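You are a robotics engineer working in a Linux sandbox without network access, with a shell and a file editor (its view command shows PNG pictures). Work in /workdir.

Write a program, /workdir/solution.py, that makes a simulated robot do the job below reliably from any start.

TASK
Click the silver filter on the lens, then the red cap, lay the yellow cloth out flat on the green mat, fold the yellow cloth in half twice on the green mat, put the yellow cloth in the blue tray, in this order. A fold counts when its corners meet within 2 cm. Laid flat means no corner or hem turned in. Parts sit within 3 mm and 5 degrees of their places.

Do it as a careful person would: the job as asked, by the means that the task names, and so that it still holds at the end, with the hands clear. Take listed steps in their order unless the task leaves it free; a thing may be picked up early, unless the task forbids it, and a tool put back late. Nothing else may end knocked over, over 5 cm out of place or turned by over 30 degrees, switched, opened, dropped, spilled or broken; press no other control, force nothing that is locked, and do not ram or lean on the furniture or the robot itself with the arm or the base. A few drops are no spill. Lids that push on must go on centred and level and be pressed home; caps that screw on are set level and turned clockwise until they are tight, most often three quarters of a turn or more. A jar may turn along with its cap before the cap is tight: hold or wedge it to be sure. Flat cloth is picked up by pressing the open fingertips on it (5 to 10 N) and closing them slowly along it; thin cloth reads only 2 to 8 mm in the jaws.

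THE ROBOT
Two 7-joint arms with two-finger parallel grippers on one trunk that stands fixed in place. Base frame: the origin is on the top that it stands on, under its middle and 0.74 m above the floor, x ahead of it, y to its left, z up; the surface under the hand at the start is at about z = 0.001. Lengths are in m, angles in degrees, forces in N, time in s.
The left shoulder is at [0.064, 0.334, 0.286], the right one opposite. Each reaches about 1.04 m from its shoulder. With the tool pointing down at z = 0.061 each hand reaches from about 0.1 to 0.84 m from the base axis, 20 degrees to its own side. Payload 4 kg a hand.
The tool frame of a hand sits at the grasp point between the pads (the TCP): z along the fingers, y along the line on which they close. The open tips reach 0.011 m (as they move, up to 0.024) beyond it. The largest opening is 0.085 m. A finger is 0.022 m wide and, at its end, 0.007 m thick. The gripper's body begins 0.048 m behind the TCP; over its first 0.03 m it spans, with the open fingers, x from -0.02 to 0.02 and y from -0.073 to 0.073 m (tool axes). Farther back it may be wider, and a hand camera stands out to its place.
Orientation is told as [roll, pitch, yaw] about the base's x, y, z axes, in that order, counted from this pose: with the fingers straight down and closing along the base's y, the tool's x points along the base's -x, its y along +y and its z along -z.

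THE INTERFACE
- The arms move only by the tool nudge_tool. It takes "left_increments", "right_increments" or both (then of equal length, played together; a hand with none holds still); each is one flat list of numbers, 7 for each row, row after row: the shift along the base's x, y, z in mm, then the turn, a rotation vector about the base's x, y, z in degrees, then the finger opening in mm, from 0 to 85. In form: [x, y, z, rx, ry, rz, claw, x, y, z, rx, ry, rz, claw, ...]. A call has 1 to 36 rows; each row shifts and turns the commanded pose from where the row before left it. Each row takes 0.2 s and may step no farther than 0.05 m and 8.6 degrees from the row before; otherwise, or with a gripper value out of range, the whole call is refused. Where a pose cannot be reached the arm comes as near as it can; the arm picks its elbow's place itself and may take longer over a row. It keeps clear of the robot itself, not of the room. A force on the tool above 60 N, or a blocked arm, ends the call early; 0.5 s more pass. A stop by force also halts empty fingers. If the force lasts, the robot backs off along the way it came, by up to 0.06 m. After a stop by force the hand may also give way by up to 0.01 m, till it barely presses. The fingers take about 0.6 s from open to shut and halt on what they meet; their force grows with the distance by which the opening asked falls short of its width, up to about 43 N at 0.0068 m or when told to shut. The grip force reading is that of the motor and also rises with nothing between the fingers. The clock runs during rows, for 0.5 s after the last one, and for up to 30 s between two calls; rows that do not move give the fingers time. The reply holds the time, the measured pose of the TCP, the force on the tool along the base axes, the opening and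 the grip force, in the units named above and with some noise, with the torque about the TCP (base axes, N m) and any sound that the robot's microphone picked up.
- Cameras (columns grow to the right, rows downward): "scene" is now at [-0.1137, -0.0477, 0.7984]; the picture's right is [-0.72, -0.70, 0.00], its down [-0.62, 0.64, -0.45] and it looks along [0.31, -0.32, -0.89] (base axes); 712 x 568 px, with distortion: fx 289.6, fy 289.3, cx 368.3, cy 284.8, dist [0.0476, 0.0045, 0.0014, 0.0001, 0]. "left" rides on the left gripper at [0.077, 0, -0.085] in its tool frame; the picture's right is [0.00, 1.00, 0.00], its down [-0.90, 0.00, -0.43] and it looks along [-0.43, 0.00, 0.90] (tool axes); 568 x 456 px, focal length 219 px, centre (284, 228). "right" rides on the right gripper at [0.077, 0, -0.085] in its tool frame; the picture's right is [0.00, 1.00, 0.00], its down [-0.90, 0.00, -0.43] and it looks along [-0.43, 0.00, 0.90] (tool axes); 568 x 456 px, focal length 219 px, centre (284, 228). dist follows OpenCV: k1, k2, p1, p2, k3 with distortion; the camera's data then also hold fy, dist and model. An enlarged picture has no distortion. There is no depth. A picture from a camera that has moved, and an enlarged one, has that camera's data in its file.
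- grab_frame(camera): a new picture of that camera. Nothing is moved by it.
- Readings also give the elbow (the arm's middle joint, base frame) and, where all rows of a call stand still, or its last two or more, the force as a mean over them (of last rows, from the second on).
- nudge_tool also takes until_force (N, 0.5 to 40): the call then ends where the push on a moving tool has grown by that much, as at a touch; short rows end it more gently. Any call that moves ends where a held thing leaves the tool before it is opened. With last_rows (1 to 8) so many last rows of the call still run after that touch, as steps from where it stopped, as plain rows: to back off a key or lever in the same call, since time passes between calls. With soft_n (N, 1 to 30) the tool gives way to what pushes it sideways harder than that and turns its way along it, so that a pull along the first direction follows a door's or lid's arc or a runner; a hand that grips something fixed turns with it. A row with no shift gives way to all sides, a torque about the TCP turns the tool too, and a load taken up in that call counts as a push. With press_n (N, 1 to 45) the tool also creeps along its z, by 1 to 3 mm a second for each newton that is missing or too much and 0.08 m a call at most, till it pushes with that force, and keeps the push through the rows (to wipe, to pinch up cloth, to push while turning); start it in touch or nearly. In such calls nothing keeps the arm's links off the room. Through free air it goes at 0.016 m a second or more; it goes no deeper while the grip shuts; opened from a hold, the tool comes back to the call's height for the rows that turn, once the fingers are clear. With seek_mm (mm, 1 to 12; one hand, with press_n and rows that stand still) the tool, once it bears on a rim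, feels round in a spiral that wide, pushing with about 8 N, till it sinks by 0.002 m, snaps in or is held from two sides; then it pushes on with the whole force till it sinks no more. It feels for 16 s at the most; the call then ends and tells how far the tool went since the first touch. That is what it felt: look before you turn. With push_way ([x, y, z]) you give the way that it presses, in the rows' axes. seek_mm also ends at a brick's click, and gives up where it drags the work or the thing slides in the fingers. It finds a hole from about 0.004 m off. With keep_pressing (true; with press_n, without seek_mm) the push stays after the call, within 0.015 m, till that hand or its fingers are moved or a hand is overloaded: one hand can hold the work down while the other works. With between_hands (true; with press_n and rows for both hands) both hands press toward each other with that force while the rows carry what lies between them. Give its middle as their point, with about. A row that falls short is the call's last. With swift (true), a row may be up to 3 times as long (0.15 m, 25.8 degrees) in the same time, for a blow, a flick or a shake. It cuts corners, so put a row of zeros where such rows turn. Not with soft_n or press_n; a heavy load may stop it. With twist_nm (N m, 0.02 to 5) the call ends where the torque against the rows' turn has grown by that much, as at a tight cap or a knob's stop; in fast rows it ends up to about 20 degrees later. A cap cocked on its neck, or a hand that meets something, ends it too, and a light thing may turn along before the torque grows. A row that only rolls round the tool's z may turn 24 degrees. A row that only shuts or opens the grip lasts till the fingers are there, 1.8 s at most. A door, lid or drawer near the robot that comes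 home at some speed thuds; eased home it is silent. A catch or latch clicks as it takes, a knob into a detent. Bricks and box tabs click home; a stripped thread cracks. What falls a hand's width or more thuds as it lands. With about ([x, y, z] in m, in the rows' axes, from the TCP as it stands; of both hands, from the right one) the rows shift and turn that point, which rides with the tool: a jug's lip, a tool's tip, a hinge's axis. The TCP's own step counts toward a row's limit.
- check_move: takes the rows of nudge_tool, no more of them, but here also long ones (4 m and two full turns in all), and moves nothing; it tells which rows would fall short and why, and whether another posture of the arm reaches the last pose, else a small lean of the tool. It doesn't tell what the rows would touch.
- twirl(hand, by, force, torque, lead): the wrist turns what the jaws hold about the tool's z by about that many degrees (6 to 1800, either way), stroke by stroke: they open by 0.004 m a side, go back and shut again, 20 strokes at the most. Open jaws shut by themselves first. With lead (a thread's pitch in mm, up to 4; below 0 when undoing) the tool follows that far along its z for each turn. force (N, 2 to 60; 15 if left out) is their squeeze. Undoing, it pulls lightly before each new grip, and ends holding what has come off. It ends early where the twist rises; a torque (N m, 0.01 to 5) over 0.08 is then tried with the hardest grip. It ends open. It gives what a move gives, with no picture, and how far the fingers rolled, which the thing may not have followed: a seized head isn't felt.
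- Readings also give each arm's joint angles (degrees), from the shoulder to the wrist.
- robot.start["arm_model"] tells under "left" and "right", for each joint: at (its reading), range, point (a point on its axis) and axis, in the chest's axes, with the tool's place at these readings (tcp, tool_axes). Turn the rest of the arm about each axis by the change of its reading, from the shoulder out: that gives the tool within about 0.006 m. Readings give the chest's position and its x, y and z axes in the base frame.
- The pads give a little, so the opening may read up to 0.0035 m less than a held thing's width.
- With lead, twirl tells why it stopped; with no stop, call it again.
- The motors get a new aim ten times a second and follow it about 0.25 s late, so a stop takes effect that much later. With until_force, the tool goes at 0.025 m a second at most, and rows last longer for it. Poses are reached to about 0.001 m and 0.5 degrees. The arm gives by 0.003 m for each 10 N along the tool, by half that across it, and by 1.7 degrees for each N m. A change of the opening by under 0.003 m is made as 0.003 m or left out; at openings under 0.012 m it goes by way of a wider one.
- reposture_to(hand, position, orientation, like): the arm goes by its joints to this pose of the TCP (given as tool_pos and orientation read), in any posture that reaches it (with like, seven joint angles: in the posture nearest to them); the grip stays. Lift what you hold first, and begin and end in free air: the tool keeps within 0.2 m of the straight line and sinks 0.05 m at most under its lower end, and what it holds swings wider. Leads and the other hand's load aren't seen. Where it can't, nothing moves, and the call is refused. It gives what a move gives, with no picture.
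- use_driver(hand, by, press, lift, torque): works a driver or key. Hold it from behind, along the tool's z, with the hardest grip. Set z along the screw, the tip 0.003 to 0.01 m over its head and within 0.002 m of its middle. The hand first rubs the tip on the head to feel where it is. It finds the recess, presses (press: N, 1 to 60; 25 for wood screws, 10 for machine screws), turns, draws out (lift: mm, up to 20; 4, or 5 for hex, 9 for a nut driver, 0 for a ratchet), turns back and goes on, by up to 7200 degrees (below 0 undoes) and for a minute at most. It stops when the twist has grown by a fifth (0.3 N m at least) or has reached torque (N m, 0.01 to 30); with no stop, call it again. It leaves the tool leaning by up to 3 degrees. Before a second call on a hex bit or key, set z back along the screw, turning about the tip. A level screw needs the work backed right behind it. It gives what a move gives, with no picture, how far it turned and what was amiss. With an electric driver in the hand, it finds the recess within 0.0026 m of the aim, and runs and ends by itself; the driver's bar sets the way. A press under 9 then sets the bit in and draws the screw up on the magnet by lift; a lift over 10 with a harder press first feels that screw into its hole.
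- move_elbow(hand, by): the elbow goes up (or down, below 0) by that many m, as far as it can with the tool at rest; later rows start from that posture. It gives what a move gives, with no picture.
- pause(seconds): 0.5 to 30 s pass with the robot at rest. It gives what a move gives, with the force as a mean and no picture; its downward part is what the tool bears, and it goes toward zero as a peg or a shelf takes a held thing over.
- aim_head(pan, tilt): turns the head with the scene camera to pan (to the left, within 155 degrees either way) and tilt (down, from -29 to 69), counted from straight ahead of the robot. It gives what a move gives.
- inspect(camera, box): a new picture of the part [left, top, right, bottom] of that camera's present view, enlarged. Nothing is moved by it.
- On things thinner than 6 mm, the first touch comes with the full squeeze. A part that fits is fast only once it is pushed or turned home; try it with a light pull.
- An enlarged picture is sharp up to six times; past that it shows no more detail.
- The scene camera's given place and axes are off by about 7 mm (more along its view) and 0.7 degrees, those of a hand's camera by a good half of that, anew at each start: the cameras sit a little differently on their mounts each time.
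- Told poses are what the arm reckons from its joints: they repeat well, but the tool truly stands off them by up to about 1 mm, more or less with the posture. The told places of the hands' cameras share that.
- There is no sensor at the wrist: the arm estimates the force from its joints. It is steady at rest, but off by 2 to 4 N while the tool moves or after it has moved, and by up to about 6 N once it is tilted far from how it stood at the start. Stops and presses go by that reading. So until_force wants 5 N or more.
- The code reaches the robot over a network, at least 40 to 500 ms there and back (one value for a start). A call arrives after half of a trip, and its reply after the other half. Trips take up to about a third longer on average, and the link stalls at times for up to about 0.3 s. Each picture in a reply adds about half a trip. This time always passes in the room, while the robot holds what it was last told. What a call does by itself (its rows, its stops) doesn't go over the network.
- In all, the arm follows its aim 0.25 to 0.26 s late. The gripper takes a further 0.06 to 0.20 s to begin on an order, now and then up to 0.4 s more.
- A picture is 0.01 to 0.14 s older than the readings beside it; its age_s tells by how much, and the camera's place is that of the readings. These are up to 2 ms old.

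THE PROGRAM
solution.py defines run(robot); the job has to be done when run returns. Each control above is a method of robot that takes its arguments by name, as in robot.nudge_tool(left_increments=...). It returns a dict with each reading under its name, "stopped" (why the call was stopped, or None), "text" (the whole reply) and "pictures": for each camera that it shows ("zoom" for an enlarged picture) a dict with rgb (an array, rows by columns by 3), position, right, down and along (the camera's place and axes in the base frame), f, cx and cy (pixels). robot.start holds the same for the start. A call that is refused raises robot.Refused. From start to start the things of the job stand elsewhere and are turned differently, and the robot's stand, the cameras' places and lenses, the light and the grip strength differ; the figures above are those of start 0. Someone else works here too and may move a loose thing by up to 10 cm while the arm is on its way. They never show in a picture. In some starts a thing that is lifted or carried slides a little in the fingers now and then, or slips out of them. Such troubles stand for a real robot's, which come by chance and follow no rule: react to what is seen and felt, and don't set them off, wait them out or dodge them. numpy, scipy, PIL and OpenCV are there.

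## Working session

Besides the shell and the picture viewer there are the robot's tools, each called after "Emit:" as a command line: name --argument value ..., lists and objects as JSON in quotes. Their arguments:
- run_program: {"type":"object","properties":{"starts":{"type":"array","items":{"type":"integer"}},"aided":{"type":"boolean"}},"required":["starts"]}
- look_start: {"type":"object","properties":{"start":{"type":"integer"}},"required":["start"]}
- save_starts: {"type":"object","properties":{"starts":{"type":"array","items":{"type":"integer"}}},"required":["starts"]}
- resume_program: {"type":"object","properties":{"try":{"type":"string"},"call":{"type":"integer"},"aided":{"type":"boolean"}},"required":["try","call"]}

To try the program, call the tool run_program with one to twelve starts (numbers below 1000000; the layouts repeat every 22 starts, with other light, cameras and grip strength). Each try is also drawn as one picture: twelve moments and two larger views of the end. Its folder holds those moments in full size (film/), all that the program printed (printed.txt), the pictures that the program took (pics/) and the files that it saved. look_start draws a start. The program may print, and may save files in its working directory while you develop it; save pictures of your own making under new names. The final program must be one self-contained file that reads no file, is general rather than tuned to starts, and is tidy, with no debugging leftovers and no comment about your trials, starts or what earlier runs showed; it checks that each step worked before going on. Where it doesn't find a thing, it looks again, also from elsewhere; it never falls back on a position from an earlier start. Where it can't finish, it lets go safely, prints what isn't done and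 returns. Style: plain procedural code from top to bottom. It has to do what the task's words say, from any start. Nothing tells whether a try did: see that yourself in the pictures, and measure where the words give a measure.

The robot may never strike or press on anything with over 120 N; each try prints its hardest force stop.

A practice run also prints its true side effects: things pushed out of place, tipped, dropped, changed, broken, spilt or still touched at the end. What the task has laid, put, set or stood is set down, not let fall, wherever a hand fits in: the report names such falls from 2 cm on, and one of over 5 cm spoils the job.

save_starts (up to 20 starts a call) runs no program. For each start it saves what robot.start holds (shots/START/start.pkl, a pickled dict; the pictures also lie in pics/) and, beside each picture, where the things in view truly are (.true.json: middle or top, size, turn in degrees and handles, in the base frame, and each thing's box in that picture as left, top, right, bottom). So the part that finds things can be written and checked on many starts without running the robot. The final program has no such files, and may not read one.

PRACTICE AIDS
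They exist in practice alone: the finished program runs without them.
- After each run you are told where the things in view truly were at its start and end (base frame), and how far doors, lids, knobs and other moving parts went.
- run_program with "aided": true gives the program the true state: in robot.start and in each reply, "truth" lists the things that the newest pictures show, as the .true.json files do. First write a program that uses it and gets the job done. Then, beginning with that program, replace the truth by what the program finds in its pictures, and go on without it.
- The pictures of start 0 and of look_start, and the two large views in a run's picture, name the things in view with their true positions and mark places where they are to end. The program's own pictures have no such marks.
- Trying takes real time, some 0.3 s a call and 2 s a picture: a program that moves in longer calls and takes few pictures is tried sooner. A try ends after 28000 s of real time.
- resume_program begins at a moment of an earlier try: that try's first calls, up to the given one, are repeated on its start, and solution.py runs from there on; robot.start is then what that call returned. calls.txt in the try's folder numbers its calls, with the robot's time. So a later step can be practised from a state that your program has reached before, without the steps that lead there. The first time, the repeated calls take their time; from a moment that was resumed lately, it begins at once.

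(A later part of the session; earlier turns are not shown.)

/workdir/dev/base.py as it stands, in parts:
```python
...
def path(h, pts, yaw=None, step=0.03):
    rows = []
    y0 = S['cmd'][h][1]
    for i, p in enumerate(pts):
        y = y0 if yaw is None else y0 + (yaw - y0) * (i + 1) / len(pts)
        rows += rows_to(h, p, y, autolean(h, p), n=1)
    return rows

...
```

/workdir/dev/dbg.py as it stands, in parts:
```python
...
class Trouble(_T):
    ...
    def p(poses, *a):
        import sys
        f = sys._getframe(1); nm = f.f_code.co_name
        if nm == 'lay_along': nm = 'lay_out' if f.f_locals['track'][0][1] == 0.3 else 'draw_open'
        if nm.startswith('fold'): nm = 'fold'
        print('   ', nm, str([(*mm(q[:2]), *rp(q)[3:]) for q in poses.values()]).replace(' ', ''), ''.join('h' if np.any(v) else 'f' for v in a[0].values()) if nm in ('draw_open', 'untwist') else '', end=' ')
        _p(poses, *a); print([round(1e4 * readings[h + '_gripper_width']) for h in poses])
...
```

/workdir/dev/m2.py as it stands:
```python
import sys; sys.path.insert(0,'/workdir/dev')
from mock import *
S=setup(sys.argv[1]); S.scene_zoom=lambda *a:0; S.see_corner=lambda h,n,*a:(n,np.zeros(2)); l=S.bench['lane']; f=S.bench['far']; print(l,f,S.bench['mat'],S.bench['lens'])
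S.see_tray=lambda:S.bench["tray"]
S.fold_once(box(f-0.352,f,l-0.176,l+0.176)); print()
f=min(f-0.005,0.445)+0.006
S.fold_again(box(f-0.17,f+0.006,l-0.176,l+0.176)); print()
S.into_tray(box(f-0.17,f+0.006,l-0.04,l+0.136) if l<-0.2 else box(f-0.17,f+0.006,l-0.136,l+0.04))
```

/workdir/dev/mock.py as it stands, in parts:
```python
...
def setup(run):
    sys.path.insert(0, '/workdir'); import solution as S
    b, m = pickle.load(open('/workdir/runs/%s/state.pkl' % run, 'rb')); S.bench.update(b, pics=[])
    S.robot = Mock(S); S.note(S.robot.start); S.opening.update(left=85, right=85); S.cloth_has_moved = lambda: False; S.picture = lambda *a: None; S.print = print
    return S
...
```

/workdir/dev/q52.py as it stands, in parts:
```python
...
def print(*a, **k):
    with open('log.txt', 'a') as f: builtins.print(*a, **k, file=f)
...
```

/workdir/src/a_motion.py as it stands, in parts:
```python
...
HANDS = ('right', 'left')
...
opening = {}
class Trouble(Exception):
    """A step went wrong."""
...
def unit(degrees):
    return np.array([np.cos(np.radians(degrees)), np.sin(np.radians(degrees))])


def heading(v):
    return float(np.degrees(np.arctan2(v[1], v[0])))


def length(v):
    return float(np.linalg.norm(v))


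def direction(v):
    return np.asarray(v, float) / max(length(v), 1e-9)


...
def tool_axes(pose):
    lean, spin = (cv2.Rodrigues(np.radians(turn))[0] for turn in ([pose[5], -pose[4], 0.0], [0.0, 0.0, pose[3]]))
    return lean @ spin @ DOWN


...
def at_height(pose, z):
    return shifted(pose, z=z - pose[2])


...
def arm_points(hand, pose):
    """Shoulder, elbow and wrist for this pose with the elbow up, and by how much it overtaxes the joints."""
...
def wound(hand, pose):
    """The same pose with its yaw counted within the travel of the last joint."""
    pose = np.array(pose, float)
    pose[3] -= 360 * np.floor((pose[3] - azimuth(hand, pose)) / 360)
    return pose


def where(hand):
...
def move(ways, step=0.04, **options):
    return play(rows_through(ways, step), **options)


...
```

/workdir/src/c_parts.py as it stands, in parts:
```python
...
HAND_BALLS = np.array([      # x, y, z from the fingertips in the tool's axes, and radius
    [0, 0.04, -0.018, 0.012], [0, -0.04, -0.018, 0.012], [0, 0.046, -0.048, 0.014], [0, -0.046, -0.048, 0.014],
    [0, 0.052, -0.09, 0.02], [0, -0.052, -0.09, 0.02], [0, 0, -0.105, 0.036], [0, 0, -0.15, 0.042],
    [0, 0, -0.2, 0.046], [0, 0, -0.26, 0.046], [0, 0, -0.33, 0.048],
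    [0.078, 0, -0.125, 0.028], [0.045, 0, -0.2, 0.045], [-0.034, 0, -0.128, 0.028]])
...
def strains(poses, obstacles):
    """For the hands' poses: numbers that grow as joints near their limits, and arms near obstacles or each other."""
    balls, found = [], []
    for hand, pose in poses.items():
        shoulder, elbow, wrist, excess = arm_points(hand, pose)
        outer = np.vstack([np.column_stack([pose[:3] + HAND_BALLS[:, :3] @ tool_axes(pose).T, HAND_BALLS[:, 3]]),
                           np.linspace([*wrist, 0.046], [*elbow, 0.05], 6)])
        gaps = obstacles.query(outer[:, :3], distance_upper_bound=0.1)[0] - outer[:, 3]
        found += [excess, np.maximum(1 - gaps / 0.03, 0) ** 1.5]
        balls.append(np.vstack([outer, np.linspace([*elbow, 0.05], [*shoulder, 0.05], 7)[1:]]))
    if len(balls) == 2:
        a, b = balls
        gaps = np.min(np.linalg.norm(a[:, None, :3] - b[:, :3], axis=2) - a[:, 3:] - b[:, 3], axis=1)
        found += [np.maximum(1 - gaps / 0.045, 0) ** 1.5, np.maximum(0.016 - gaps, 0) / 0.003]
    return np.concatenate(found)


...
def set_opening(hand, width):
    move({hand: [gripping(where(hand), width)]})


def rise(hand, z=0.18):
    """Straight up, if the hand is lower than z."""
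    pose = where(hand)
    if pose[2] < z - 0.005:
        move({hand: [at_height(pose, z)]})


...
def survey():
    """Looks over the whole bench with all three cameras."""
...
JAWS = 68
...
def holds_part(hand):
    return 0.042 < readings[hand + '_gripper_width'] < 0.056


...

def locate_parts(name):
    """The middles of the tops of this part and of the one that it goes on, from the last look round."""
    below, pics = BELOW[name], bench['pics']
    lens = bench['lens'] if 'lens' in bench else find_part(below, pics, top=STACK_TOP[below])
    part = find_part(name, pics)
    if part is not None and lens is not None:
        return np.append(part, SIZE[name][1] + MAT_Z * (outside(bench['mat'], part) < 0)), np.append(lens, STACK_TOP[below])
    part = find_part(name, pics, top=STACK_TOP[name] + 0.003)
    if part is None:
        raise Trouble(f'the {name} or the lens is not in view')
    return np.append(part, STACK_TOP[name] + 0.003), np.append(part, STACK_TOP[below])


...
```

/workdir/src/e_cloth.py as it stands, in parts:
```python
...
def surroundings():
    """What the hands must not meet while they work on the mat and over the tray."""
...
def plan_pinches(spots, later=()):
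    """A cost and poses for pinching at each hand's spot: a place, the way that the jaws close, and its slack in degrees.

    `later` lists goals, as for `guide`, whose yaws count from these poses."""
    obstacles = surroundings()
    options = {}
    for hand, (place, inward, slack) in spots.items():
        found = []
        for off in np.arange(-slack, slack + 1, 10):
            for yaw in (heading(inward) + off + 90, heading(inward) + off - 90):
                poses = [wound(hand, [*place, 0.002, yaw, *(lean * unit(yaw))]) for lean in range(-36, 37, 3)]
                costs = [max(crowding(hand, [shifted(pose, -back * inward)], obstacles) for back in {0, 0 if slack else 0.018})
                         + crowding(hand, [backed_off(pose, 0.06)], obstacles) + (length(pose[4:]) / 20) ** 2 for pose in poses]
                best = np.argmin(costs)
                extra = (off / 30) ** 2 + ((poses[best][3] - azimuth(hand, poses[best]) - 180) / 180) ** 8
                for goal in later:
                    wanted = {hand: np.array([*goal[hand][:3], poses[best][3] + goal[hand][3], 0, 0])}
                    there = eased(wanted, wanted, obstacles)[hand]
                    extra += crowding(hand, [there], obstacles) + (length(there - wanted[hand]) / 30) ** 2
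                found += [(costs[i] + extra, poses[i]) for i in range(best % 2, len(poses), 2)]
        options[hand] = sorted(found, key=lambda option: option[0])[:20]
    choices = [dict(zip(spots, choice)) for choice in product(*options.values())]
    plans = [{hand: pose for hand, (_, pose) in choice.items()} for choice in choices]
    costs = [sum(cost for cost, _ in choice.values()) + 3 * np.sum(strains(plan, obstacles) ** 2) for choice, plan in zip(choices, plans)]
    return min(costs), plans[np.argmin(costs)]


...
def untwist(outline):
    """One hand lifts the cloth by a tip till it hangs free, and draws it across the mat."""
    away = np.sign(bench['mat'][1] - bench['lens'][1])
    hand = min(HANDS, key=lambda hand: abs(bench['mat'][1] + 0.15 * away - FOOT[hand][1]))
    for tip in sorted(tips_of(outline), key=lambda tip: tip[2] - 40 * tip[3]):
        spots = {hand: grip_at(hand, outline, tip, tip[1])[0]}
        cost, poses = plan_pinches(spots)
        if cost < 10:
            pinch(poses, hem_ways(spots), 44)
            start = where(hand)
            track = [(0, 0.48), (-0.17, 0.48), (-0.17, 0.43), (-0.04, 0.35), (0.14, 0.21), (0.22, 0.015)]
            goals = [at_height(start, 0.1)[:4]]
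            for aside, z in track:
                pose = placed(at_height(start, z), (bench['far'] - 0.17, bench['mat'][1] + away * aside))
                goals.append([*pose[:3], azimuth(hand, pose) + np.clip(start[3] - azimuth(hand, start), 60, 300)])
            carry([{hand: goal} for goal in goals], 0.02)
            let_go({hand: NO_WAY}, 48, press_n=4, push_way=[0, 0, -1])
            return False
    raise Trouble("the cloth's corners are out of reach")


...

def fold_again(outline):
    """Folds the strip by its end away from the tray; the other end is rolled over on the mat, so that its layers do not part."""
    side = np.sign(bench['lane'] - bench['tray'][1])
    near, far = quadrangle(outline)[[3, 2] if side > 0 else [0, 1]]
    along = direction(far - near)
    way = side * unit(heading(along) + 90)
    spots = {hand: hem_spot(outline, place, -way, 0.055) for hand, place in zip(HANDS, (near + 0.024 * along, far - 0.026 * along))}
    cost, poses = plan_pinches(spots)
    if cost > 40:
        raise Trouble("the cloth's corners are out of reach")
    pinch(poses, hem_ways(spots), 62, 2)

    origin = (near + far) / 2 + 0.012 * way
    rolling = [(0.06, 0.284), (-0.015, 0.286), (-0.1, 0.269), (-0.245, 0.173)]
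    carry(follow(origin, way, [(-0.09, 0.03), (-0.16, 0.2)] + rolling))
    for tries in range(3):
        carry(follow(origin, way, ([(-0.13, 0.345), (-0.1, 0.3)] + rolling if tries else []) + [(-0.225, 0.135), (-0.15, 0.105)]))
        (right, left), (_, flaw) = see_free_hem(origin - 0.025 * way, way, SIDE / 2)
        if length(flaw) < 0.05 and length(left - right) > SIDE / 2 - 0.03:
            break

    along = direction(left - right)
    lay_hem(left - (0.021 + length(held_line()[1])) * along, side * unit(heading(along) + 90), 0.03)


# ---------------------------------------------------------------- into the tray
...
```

```bash
cd /workdir; cat > dev/m3.py <<'E'
import sys; sys.path.insert(0,'/workdir/dev')
from mock import *
np.set_printoptions(precision=3,suppress=True,linewidth=200)
S=setup('145_start165')
def balls(hand,pose):
    shoulder, elbow, wrist, excess = S.arm_points(hand, pose)
    outer = np.vstack([np.column_stack([pose[:3] + S.HAND_BALLS[:, :3] @ S.tool_axes(pose).T, S.HAND_BALLS[:, 3]]), np.linspace([*wrist, 0.046], [*elbow, 0.05], 6)])
    return np.vstack([outer, np.linspace([*elbow, 0.05], [*shoulder, 0.05], 7)[1:]]), excess, np.linalg.norm(wrist-shoulder)
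for lr,ll in ((-3,3),(-3,0),(0,0),(0,-3),(3,-3),(3,0),(6,0),(6,-3),(-3,-6),(9,0),(9,3)):
    P={'right':S.wound('right',[.294,-.265,.002,354.5,lr,0]),'left':S.wound('left',[.418,-.277,.002,174.5,ll,0])}
    (a,ea,sa),(b,eb,sb)=balls('right',P['right']),balls('left',P['left'])
    g=np.linalg.norm(a[:, None, :3] - b[:, :3], axis=2) - a[:, 3:] - b[:, 3]
    i,j=np.unravel_index(np.argmin(g),g.shape)
    print(lr,ll,'min gap %.3f'%g.min(),i,j,'wrists %.3f'%np.linalg.norm(a[14,:3]-b[14,:3]),ea,eb,'%.3f %.3f'%(sa,sb),'%.1f'%np.sum(S.strains(P,S.surroundings())**2), np.sort(g.min(axis=1))[:6])
E
python3 dev/m3.py; cat runs/145_start165/printed.txt | tail -20; grep -n "leant\|lean" -r runs/145_start165/calls.txt | head
```

```text
-3 3 min gap -0.019 10 15 wrists 0.090 [0. 0. 0. 0. 0.] [0. 0. 0. 0. 0.] 0.264 0.698 426.7 [-0.019 -0.018 -0.013 -0.002  0.006  0.01 ]
-3 0 min gap -0.007 10 15 wrists 0.107 [0. 0. 0. 0. 0.] [0. 0. 0. 0. 0.] 0.264 0.706 170.0 [-0.007 -0.006 -0.006  0.011  0.016  0.019]
0 0 min gap 0.001 13 13 wrists 0.125 [1.512 0.    0.    0.    0.   ] [0. 0. 0. 0. 0.] 0.248 0.706 41.2 [0.001 0.009 0.01  0.023 0.023 0.029]
0 -3 min gap 0.007 13 13 wrists 0.142 [1.512 0.    0.    0.    0.   ] [0. 0. 0. 0. 0.] 0.248 0.715 11.5 [0.007 0.023 0.024 0.029 0.036 0.036]
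3 -3 min gap 0.014 13 13 wrists 0.159 [5.642 0.    0.    0.    0.   ] [0. 0. 0. 0. 0.] 0.231 0.715 32.6 [0.014 0.037 0.039 0.041 0.042 0.045]
3 0 min gap 0.007 13 13 wrists 0.142 [5.642 0.    0.    0.    0.   ] [0. 0. 0. 0. 0.] 0.231 0.706 41.0 [0.007 0.024 0.026 0.031 0.034 0.035]
6 0 min gap 0.014 13 13 wrists 0.159 [9.775 0.    0.    0.    0.   ] [0. 0. 0. 0. 0.] 0.215 0.706 96.3 [0.014 0.038 0.04  0.041 0.042 0.043]
6 -3 min gap 0.021 13 13 wrists 0.177 [9.775 0.    0.    0.    0.   ] [0. 0. 0. 0. 0.] 0.215 0.715 95.7 [0.021 0.045 0.047 0.052 0.054 0.054]
-3 -6 min gap 0.008 13 13 wrists 0.142 [0. 0. 0. 0. 0.] [0. 0. 0. 0. 0.] 0.264 0.725 8.7 [0.008 0.021 0.022 0.028 0.038 0.04 ]
9 0 min gap 0.021 13 13 wrists 0.177 [13.899  0.     0.     0.     0.   ] [0. 0. 0. 0. 0.] 0.198 0.706 193.3 [0.021 0.046 0.046 0.05  0.056 0.058]
9 3 min gap 0.015 13 13 wrists 0.159 [13.899  0.     0.     0.     0.   ] [0. 0. 0. 0. 0.] 0.198 0.698 193.7 [0.015 0.039 0.039 0.04  0.043 0.045]
```

```bash
cd /workdir; sed -i 's|np.maximum(0.016 - gaps, 0) / 0.003|np.maximum(0.003 - gaps, 0) / 0.003|' src/c_parts.py; dev/mk.sh; cat > dev/m4.py <<'E'
import sys; sys.path.insert(0,'/workdir/dev')
from mock import *
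S=setup('145_start165')
for dx in (-0.01,0,0.005,0.01):
  for dy in (0,-0.01,-0.02):
    pts=np.array(((0.294,-0.265),(0.418,-0.277)))+[dx,dy]
    along=S.direction(np.subtract(pts[1],pts[0])); way=S.unit(S.heading(along)+90)
    spots={h:(np.array(p),-way,0) for h,p in zip(S.HANDS,pts)}
    c,P=S.plan_pinches(spots); print(dx,dy,'%.1f'%c,{h:S.np.round(p[3:]).tolist() for h,p in P.items()}, '%.3f'%S.length(S.arm_points('left',P['left'])[2]-S.arm_points('right',P['right'])[2]))
E
python3 dev/m4.py; python3 dev/m2.py 118_start11 | tail -32; python3 dev/m2.py 118_start21 | tail -32
```

```text
-0.01 0 16.6 {'right': [354.0, -3.0, 0.0], 'left': [174.0, -6.0, 1.0]} 0.142
-0.01 -0.01 89.9 {'right': [354.0, 0.0, -0.0], 'left': [174.0, -0.0, 0.0]} 0.125
-0.01 -0.02 149.0 {'right': [354.0, -6.0, 1.0], 'left': [174.0, -3.0, 0.0]} 0.107
0 0 49.3 {'right': [354.0, -3.0, 0.0], 'left': [174.0, -6.0, 1.0]} 0.142
0 -0.01 90.7 {'right': [354.0, -3.0, 0.0], 'left': [174.0, -0.0, 0.0]} 0.107
0 -0.02 162.7 {'right': [354.0, -3.0, 0.0], 'left': [174.0, -3.0, 0.0]} 0.125
0.005 0 78.2 {'right': [354.0, 3.0, -0.0], 'left': [174.0, -0.0, 0.0]} 0.142
0.005 -0.01 97.3 {'right': [354.0, -3.0, 0.0], 'left': [174.0, -0.0, 0.0]} 0.107
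0.005 -0.02 133.3 {'right': [354.0, 3.0, -0.0], 'left': [174.0, 3.0, -0.0]} 0.125
0.01 0 11.5 {'right': [354.0, 0.0, -0.0], 'left': [174.0, -3.0, 0.0]} 0.142
0.01 -0.01 83.2 {'right': [354.0, 0.0, -0.0], 'left': [174.0, -3.0, 0.0]} 0.142
0.01 -0.02 84.5 {'right': [354.0, 3.0, -0.0], 'left': [174.0, 3.0, -0.0]} 0.125
   mock [[295, -538, 105, 90, 0, 0, 0], [295, -246, 105, 90, 0, 0, 0]] strain 0.0
   mock [[415, -538, 16, 90, 0, 0, 0], [415, -246, 16, 90, 0, 0, 0]] strain 0.0
   mock [[438, -538, 14, 90, 0, 0, 46], [438, -246, 14, 90, 0, 0, 46]] strain 0.0
   mock [[438, -538, 41, 90, 0, 0, 46], [438, -246, 41, 90, 0, 0, 46]] strain 0.0
   mock [[427, -538, 10, 90, 0, 0, 6], [427, -246, 10, 90, 0, 0, 6]] strain 0.0
   mock [[427, -538, 45, 90, 0, 0, 6], [427, -246, 45, 90, 0, 0, 6]] strain 0.0
   mock [[427, -538, 180, 90, 0, 0, 6], [427, -96, 180, 90, 0, 0, 6]] strain 0.0

   mock [[305, -240, 72, 360, 0, 0, 48], [431, -240, 72, 180, 0, 0, 48]] strain 1.8
   mock [[305, -240, 0, 360, 0, -1, 62], [431, -240, 0, 180, 0, -1, 62]] strain 2.9
   mock [[305, -271, 6, 360, 0, -5, 0], [431, -271, 6, 180, 0, -5, 0]] strain 2.2
   mock [[306, -358, 186, 355, 9, -8, 0], [432, -358, 186, 180, 1, -18, 0]] strain 0.1
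   mock [[306, -185, 268, 360, 6, 0, 0], [432, -185, 268, 180, -5, -2, 0]] strain 0.0
   mock [[306, -290, 272, 359, 8, 0, 0], [432, -290, 272, 180, 0, -14, 0]] strain 0.1
   mock [[306, -449, 173, 347, 9, -19, 0], [432, -449, 173, 179, 4, -30, 0]] strain 0.1
   mock [[306, -354, 105, 359, 7, -10, 0], [432, -354, 105, 180, -3, -15, 0]] strain 0.1
   mock [[310, -259, 16, 360, 4, -5, 0], [436, -259, 16, 179, 0, -2, 0]] strain 0.8
   mock [[310, -233, 13, 360, 4, -5, 52], [436, -233, 13, 179, 0, -2, 52]] strain 2.2
   mock [[310, -233, 40, 358, 5, 2, 52], [435, -233, 40, 180, -4, -2, 52]] strain 0.3
   mock [[310, -244, 10, 358, 2, 3, 6], [435, -244, 10, 180, 2, -11, 6]] strain 0.9
   mock [[310, -244, 45, 359, 3, 6, 6], [435, -244, 45, 179, -3, -10, 6]] strain 0.1
   mock [[310, -244, 180, 359, 0, 0, 6], [435, -94, 180, 179, 0, 0, 6]] strain 0.0

   mock [[298, -415, 72, 225, 0, 0, 48], [330, 280, 330, 90, 0, 0, 6]] strain 0.0
   mock [[298, -415, -8, 225, 0, 0, 85], [330, 280, 330, 90, 0, 0, 6]] strain 0.0
   mock [[298, -415, 5, 225, 0, 0, 0], [330, 280, 330, 90, 0, 0, 6]] strain 0.0
   mock [[311, -624, 55, 258, 0, 0, 0], [330, 280, 330, 90, 0, 0, 6]] strain 0.0
   mock [[223, -802, 55, 243, 4, -1, 0], [330, 280, 330, 90, 0, 0, 6]] strain 0.0
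   mock [[103, -907, 12, 230, 0, -3, 0], [330, 280, 330, 90, 0, 0, 6]] strain 0.0
   mock [[103, -907, 7, 230, 0, -3, 0], [330, 280, 330, 90, 0, 0, 6]] strain 0.0
   mock [[103, -907, 6, 230, 0, -3, 40], [330, 280, 330, 90, 0, 0, 6]] strain 0.0
   mock [[103, -907, 86, 230, 0, -1, 40], [330, 280, 330, 90, 0, 0, 6]] strain 0.0
   mock [[269, -151, 105, 270, 0, 0, 0], [269, 141, 105, 90, 0, 0, 0]] strain 0.0
   mock [[389, -151, 16, 270, 0, 0, 0], [389, 141, 16, 90, 0, 0, 0]] strain 0.0
   mock [[412, -151, 14, 270, 0, 0, 46], [412, 141, 14, 90, 0, 0, 46]] strain 0.0
   mock [[412, -151, 41, 270, 0, 0, 46], [412, 141, 41, 90, 0, 0, 46]] strain 0.0
   mock [[401, -151, 10, 270, 0, 0, 6], [401, 141, 10, 90, 0, 0, 6]] strain 0.0
   mock [[401, -151, 45, 270, 0, 0, 6], [401, 141, 45, 90, 0, 0, 6]] strain 0.0
   mock [[401, -151, 180, 270, 0, 0, 6], [401, 141, 180, 90, 0, 0, 6]] strain 0.0

   mock [[272, -157, 72, 360, 6, 0, 48], [412, -157, 72, 180, -6, 0, 48]] strain 0.0
   mock [[279, -157, 0, 360, 6, 1, 62], [405, -157, 0, 180, -6, 1, 62]] strain 0.5
   mock [[279, -126, 6, 360, 6, 5, 0], [405, -126, 6, 180, -6, 5, 0]] strain 0.0
   mock [[280, -39, 186, 360, 6, 0, 0], [406, -39, 186, 180, -6, 0, 0]] strain 0.0
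   mock [[280, -212, 268, 360, 6, 0, 0], [406, -212, 268, 180, -5, -2, 0]] strain 0.1
   mock [[280, -107, 272, 360, 6, 0, 0], [406, -107, 272, 180, -6, 0, 0]] strain 0.0
   mock [[280, 52, 173, 360, 6, 0, 0], [406, 52, 173, 180, -6, 0, 0]] strain 0.0
   mock [[280, -43, 105, 360, 6, 0, 0], [406, -43, 105, 180, -6, 0, 0]] strain 0.0
   mock [[284, -138, 16, 360, 6, 0, 0], [410, -138, 16, 180, -6, 0, 0]] strain 0.0
   mock [[284, -164, 13, 360, 6, 0, 52], [410, -164, 13, 180, -6, 0, 52]] strain 0.0
   mock [[284, -164, 40, 360, 6, 0, 52], [410, -164, 40, 180, -6, 0, 52]] strain 0.0
   mock [[283, -153, 10, 360, 6, 0, 6], [410, -153, 10, 180, -6, 0, 6]] strain 0.0
   mock [[283, -153, 45, 360, 6, 0, 6], [410, -153, 45, 180, -6, 0, 6]] strain 0.0
   mock [[283, -153, 180, 360, 0, 0, 6], [410, -3, 180, 180, 0, 0, 6]] strain 0.0

   mock [[272, 18, 72, 315, 0, 0, 48], [330, 280, 330, 90, 0, 0, 6]] strain 0.0
   mock [[272, 18, -8, 315, 0, 0, 85], [330, 280, 330, 90, 0, 0, 6]] strain 0.0
   mock [[272, 18, 5, 315, 0, 0, 0], [330, 280, 330, 90, 0, 0, 6]] strain 0.0
   mock [[208, 159, 51, 303, 0, 0, 0], [620, 280, 450, 90, 30, 0, 6]] strain 0.0
   mock [[242, 316, 55, 272, 0, 0, 0], [620, 280, 450, 90, 30, 0, 6]] strain 0.0
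   mock [[360, 410, 12, 240, 3, 13, 0], [620, 280, 450, 90, 30, 0, 6]] strain 0.0
   mock [[360, 410, 7, 240, 3, 13, 0], [620, 280, 450, 90, 30, 0, 6]] strain 0.0
   mock [[360, 410, 6, 240, 3, 13, 40], [620, 280, 450, 90, 30, 0, 6]] strain 0.0
   mock [[360, 410, 86, 239, 4, 14, 40], [620, 280, 450, 90, 30, 0, 6]] strain 0.0
```

```bash
cd /workdir; python3 - <<'E'
def sub(path, a, b):
    s=open(path).read(); assert s.count(a)==1,(path,a,s.count(a)); open(path,'w').write(s.replace(a,b))
sub('src/e_cloth.py','for i in range(best % 2, len(poses), 2)]','for i in range(len(poses)) if not slack or (i - best) % 2 == 0]')
sub('src/e_cloth.py','''    cost, poses = plan_pinches(spots)
    if cost > 40:''','''    cost, poses = plan_pinches(spots)
    if cost > 150:''')
E
cat src/f_main.py | sed -n 1,18p; dev/mk.sh; python3 dev/m4.py
```

```text
# ---------------------------------------------------------------- the job

def fit_part(name):
    shunned = []
    for tries_left in reversed(range(7)):
        try:
            return click_on(name, shunned, half_hidden=tries_left < 5)
        except (Trouble, robot.Refused):
            if not tries_left:
                raise
            for hand in HANDS:
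                rise(hand)
            survey()


def put_cloth_away(left_to_do):
-0.01 0 9.1 {'right': [354.0, -3.0, 0.0], 'left': [174.0, -3.0, 0.0]} 0.125
-0.01 -0.01 79.8 {'right': [354.0, -3.0, 0.0], 'left': [174.0, -0.0, 0.0]} 0.107
-0.01 -0.02 84.5 {'right': [354.0, -3.0, 0.0], 'left': [174.0, -0.0, 0.0]} 0.107
0 0 9.4 {'right': [354.0, -3.0, 0.0], 'left': [174.0, -3.0, 0.0]} 0.125
0 -0.01 90.7 {'right': [354.0, -3.0, 0.0], 'left': [174.0, -0.0, 0.0]} 0.107
0 -0.02 384.4 {'right': [354.0, -3.0, 0.0], 'left': [174.0, 3.0, -0.0]} 0.090
0.005 0 9.7 {'right': [354.0, 0.0, -0.0], 'left': [174.0, -0.0, 0.0]} 0.125
0.005 -0.01 12.8 {'right': [354.0, 0.0, -0.0], 'left': [174.0, -0.0, 0.0]} 0.125
0.005 -0.02 398.8 {'right': [354.0, -3.0, 0.0], 'left': [174.0, 3.0, -0.0]} 0.090
0.01 0 9.5 {'right': [354.0, 0.0, -0.0], 'left': [174.0, -0.0, 0.0]} 0.125
0.01 -0.01 10.2 {'right': [354.0, 0.0, -0.0], 'left': [174.0, -0.0, 0.0]} 0.125
0.01 -0.02 86.0 {'right': [354.0, 0.0, -0.0], 'left': [174.0, 3.0, -0.0]} 0.107
```

```bash
cd /workdir; python3 - <<'E'
def sub(path, a, b):
    s=open(path).read(); assert s.count(a)==1,(path,a,s.count(a)); open(path,'w').write(s.replace(a,b))
sub('src/e_cloth.py','''    if cost > 150:
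        raise Trouble("the cloth's corners are out of reach")
''','''    if cost > 100:
        return False
''')
sub('src/e_cloth.py','''side * unit(heading(along) + 90), 0.03)
''','''side * unit(heading(along) + 90), 0.03)
    return True
''')
sub('src/e_cloth.py','''    """Folds the strip by its end away from the tray; the other end is rolled over on the mat, so that its layers do not part."""''',
'''    """Folds the strip by its end away from the tray; tells whether that end was in reach.

    The other end is rolled over on the mat, so that its layers do not part."""''')
sub('src/e_cloth.py',"key=lambda option: option[0])[:20]","key=lambda option: option[0])[:20 if slack else 30]")
sub('src/f_main.py','''                fold_again(outline)
''','''                if not fold_again(outline):
                    folds = 0
''')
sub('src/f_main.py','''            if not tries_left:
                raise
            for hand in HANDS:
                rise(hand)
            survey()
''','''            for hand in HANDS:
                if opening[hand] == 0 and holds_part(hand):
                    set_part_down(hand)
                rise(hand)
            if not tries_left:
                raise
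            survey()
''')
sub('src/c_parts.py','''def locate_parts(name):''','''def set_part_down(hand):
    """After a mishap: the part goes straight down till it touches."""
    move({hand: [at_height(where(hand), 0.003)]}, step=0.005, until_force=10)
    set_opening(hand, JAWS)


def locate_parts(name):''')
E
dev/mk.sh; python3 dev/m4.py;  python3 dev/m2.py 118_start11 | tail -2
```

```text
-0.01 0 9.1 {'right': [354.0, -3.0, 0.0], 'left': [174.0, -3.0, 0.0]} 0.125
-0.01 -0.01 13.3 {'right': [354.0, -3.0, 0.0], 'left': [174.0, -3.0, 0.0]} 0.125
-0.01 -0.02 64.5 {'right': [354.0, -3.0, 0.0], 'left': [174.0, -3.0, 0.0]} 0.125
0 0 9.4 {'right': [354.0, -3.0, 0.0], 'left': [174.0, -3.0, 0.0]} 0.125
0 -0.01 27.2 {'right': [354.0, 0.0, -0.0], 'left': [174.0, -0.0, 0.0]} 0.125
0 -0.02 44.0 {'right': [354.0, 0.0, -0.0], 'left': [174.0, -0.0, 0.0]} 0.125
0.005 0 6.0 {'right': [354.0, 0.0, -0.0], 'left': [174.0, -3.0, 0.0]} 0.142
0.005 -0.01 12.8 {'right': [354.0, 0.0, -0.0], 'left': [174.0, -0.0, 0.0]} 0.125
0.005 -0.02 34.2 {'right': [354.0, 0.0, -0.0], 'left': [174.0, -0.0, 0.0]} 0.125
0.01 0 9.5 {'right': [354.0, 0.0, -0.0], 'left': [174.0, -0.0, 0.0]} 0.125
0.01 -0.01 10.2 {'right': [354.0, 0.0, -0.0], 'left': [174.0, -0.0, 0.0]} 0.125
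0.01 -0.02 50.1 {'right': [354.0, 0.0, -0.0], 'left': [174.0, -0.0, 0.0]} 0.125
   mock [[103, -907, 6, 230, 0, -3, 40], [330, 280, 330, 90, 0, 0, 6]] strain 0.0
   mock [[103, -907, 86, 230, 0, -1, 40], [330, 280, 330, 90, 0, 0, 6]] strain 0.0
```

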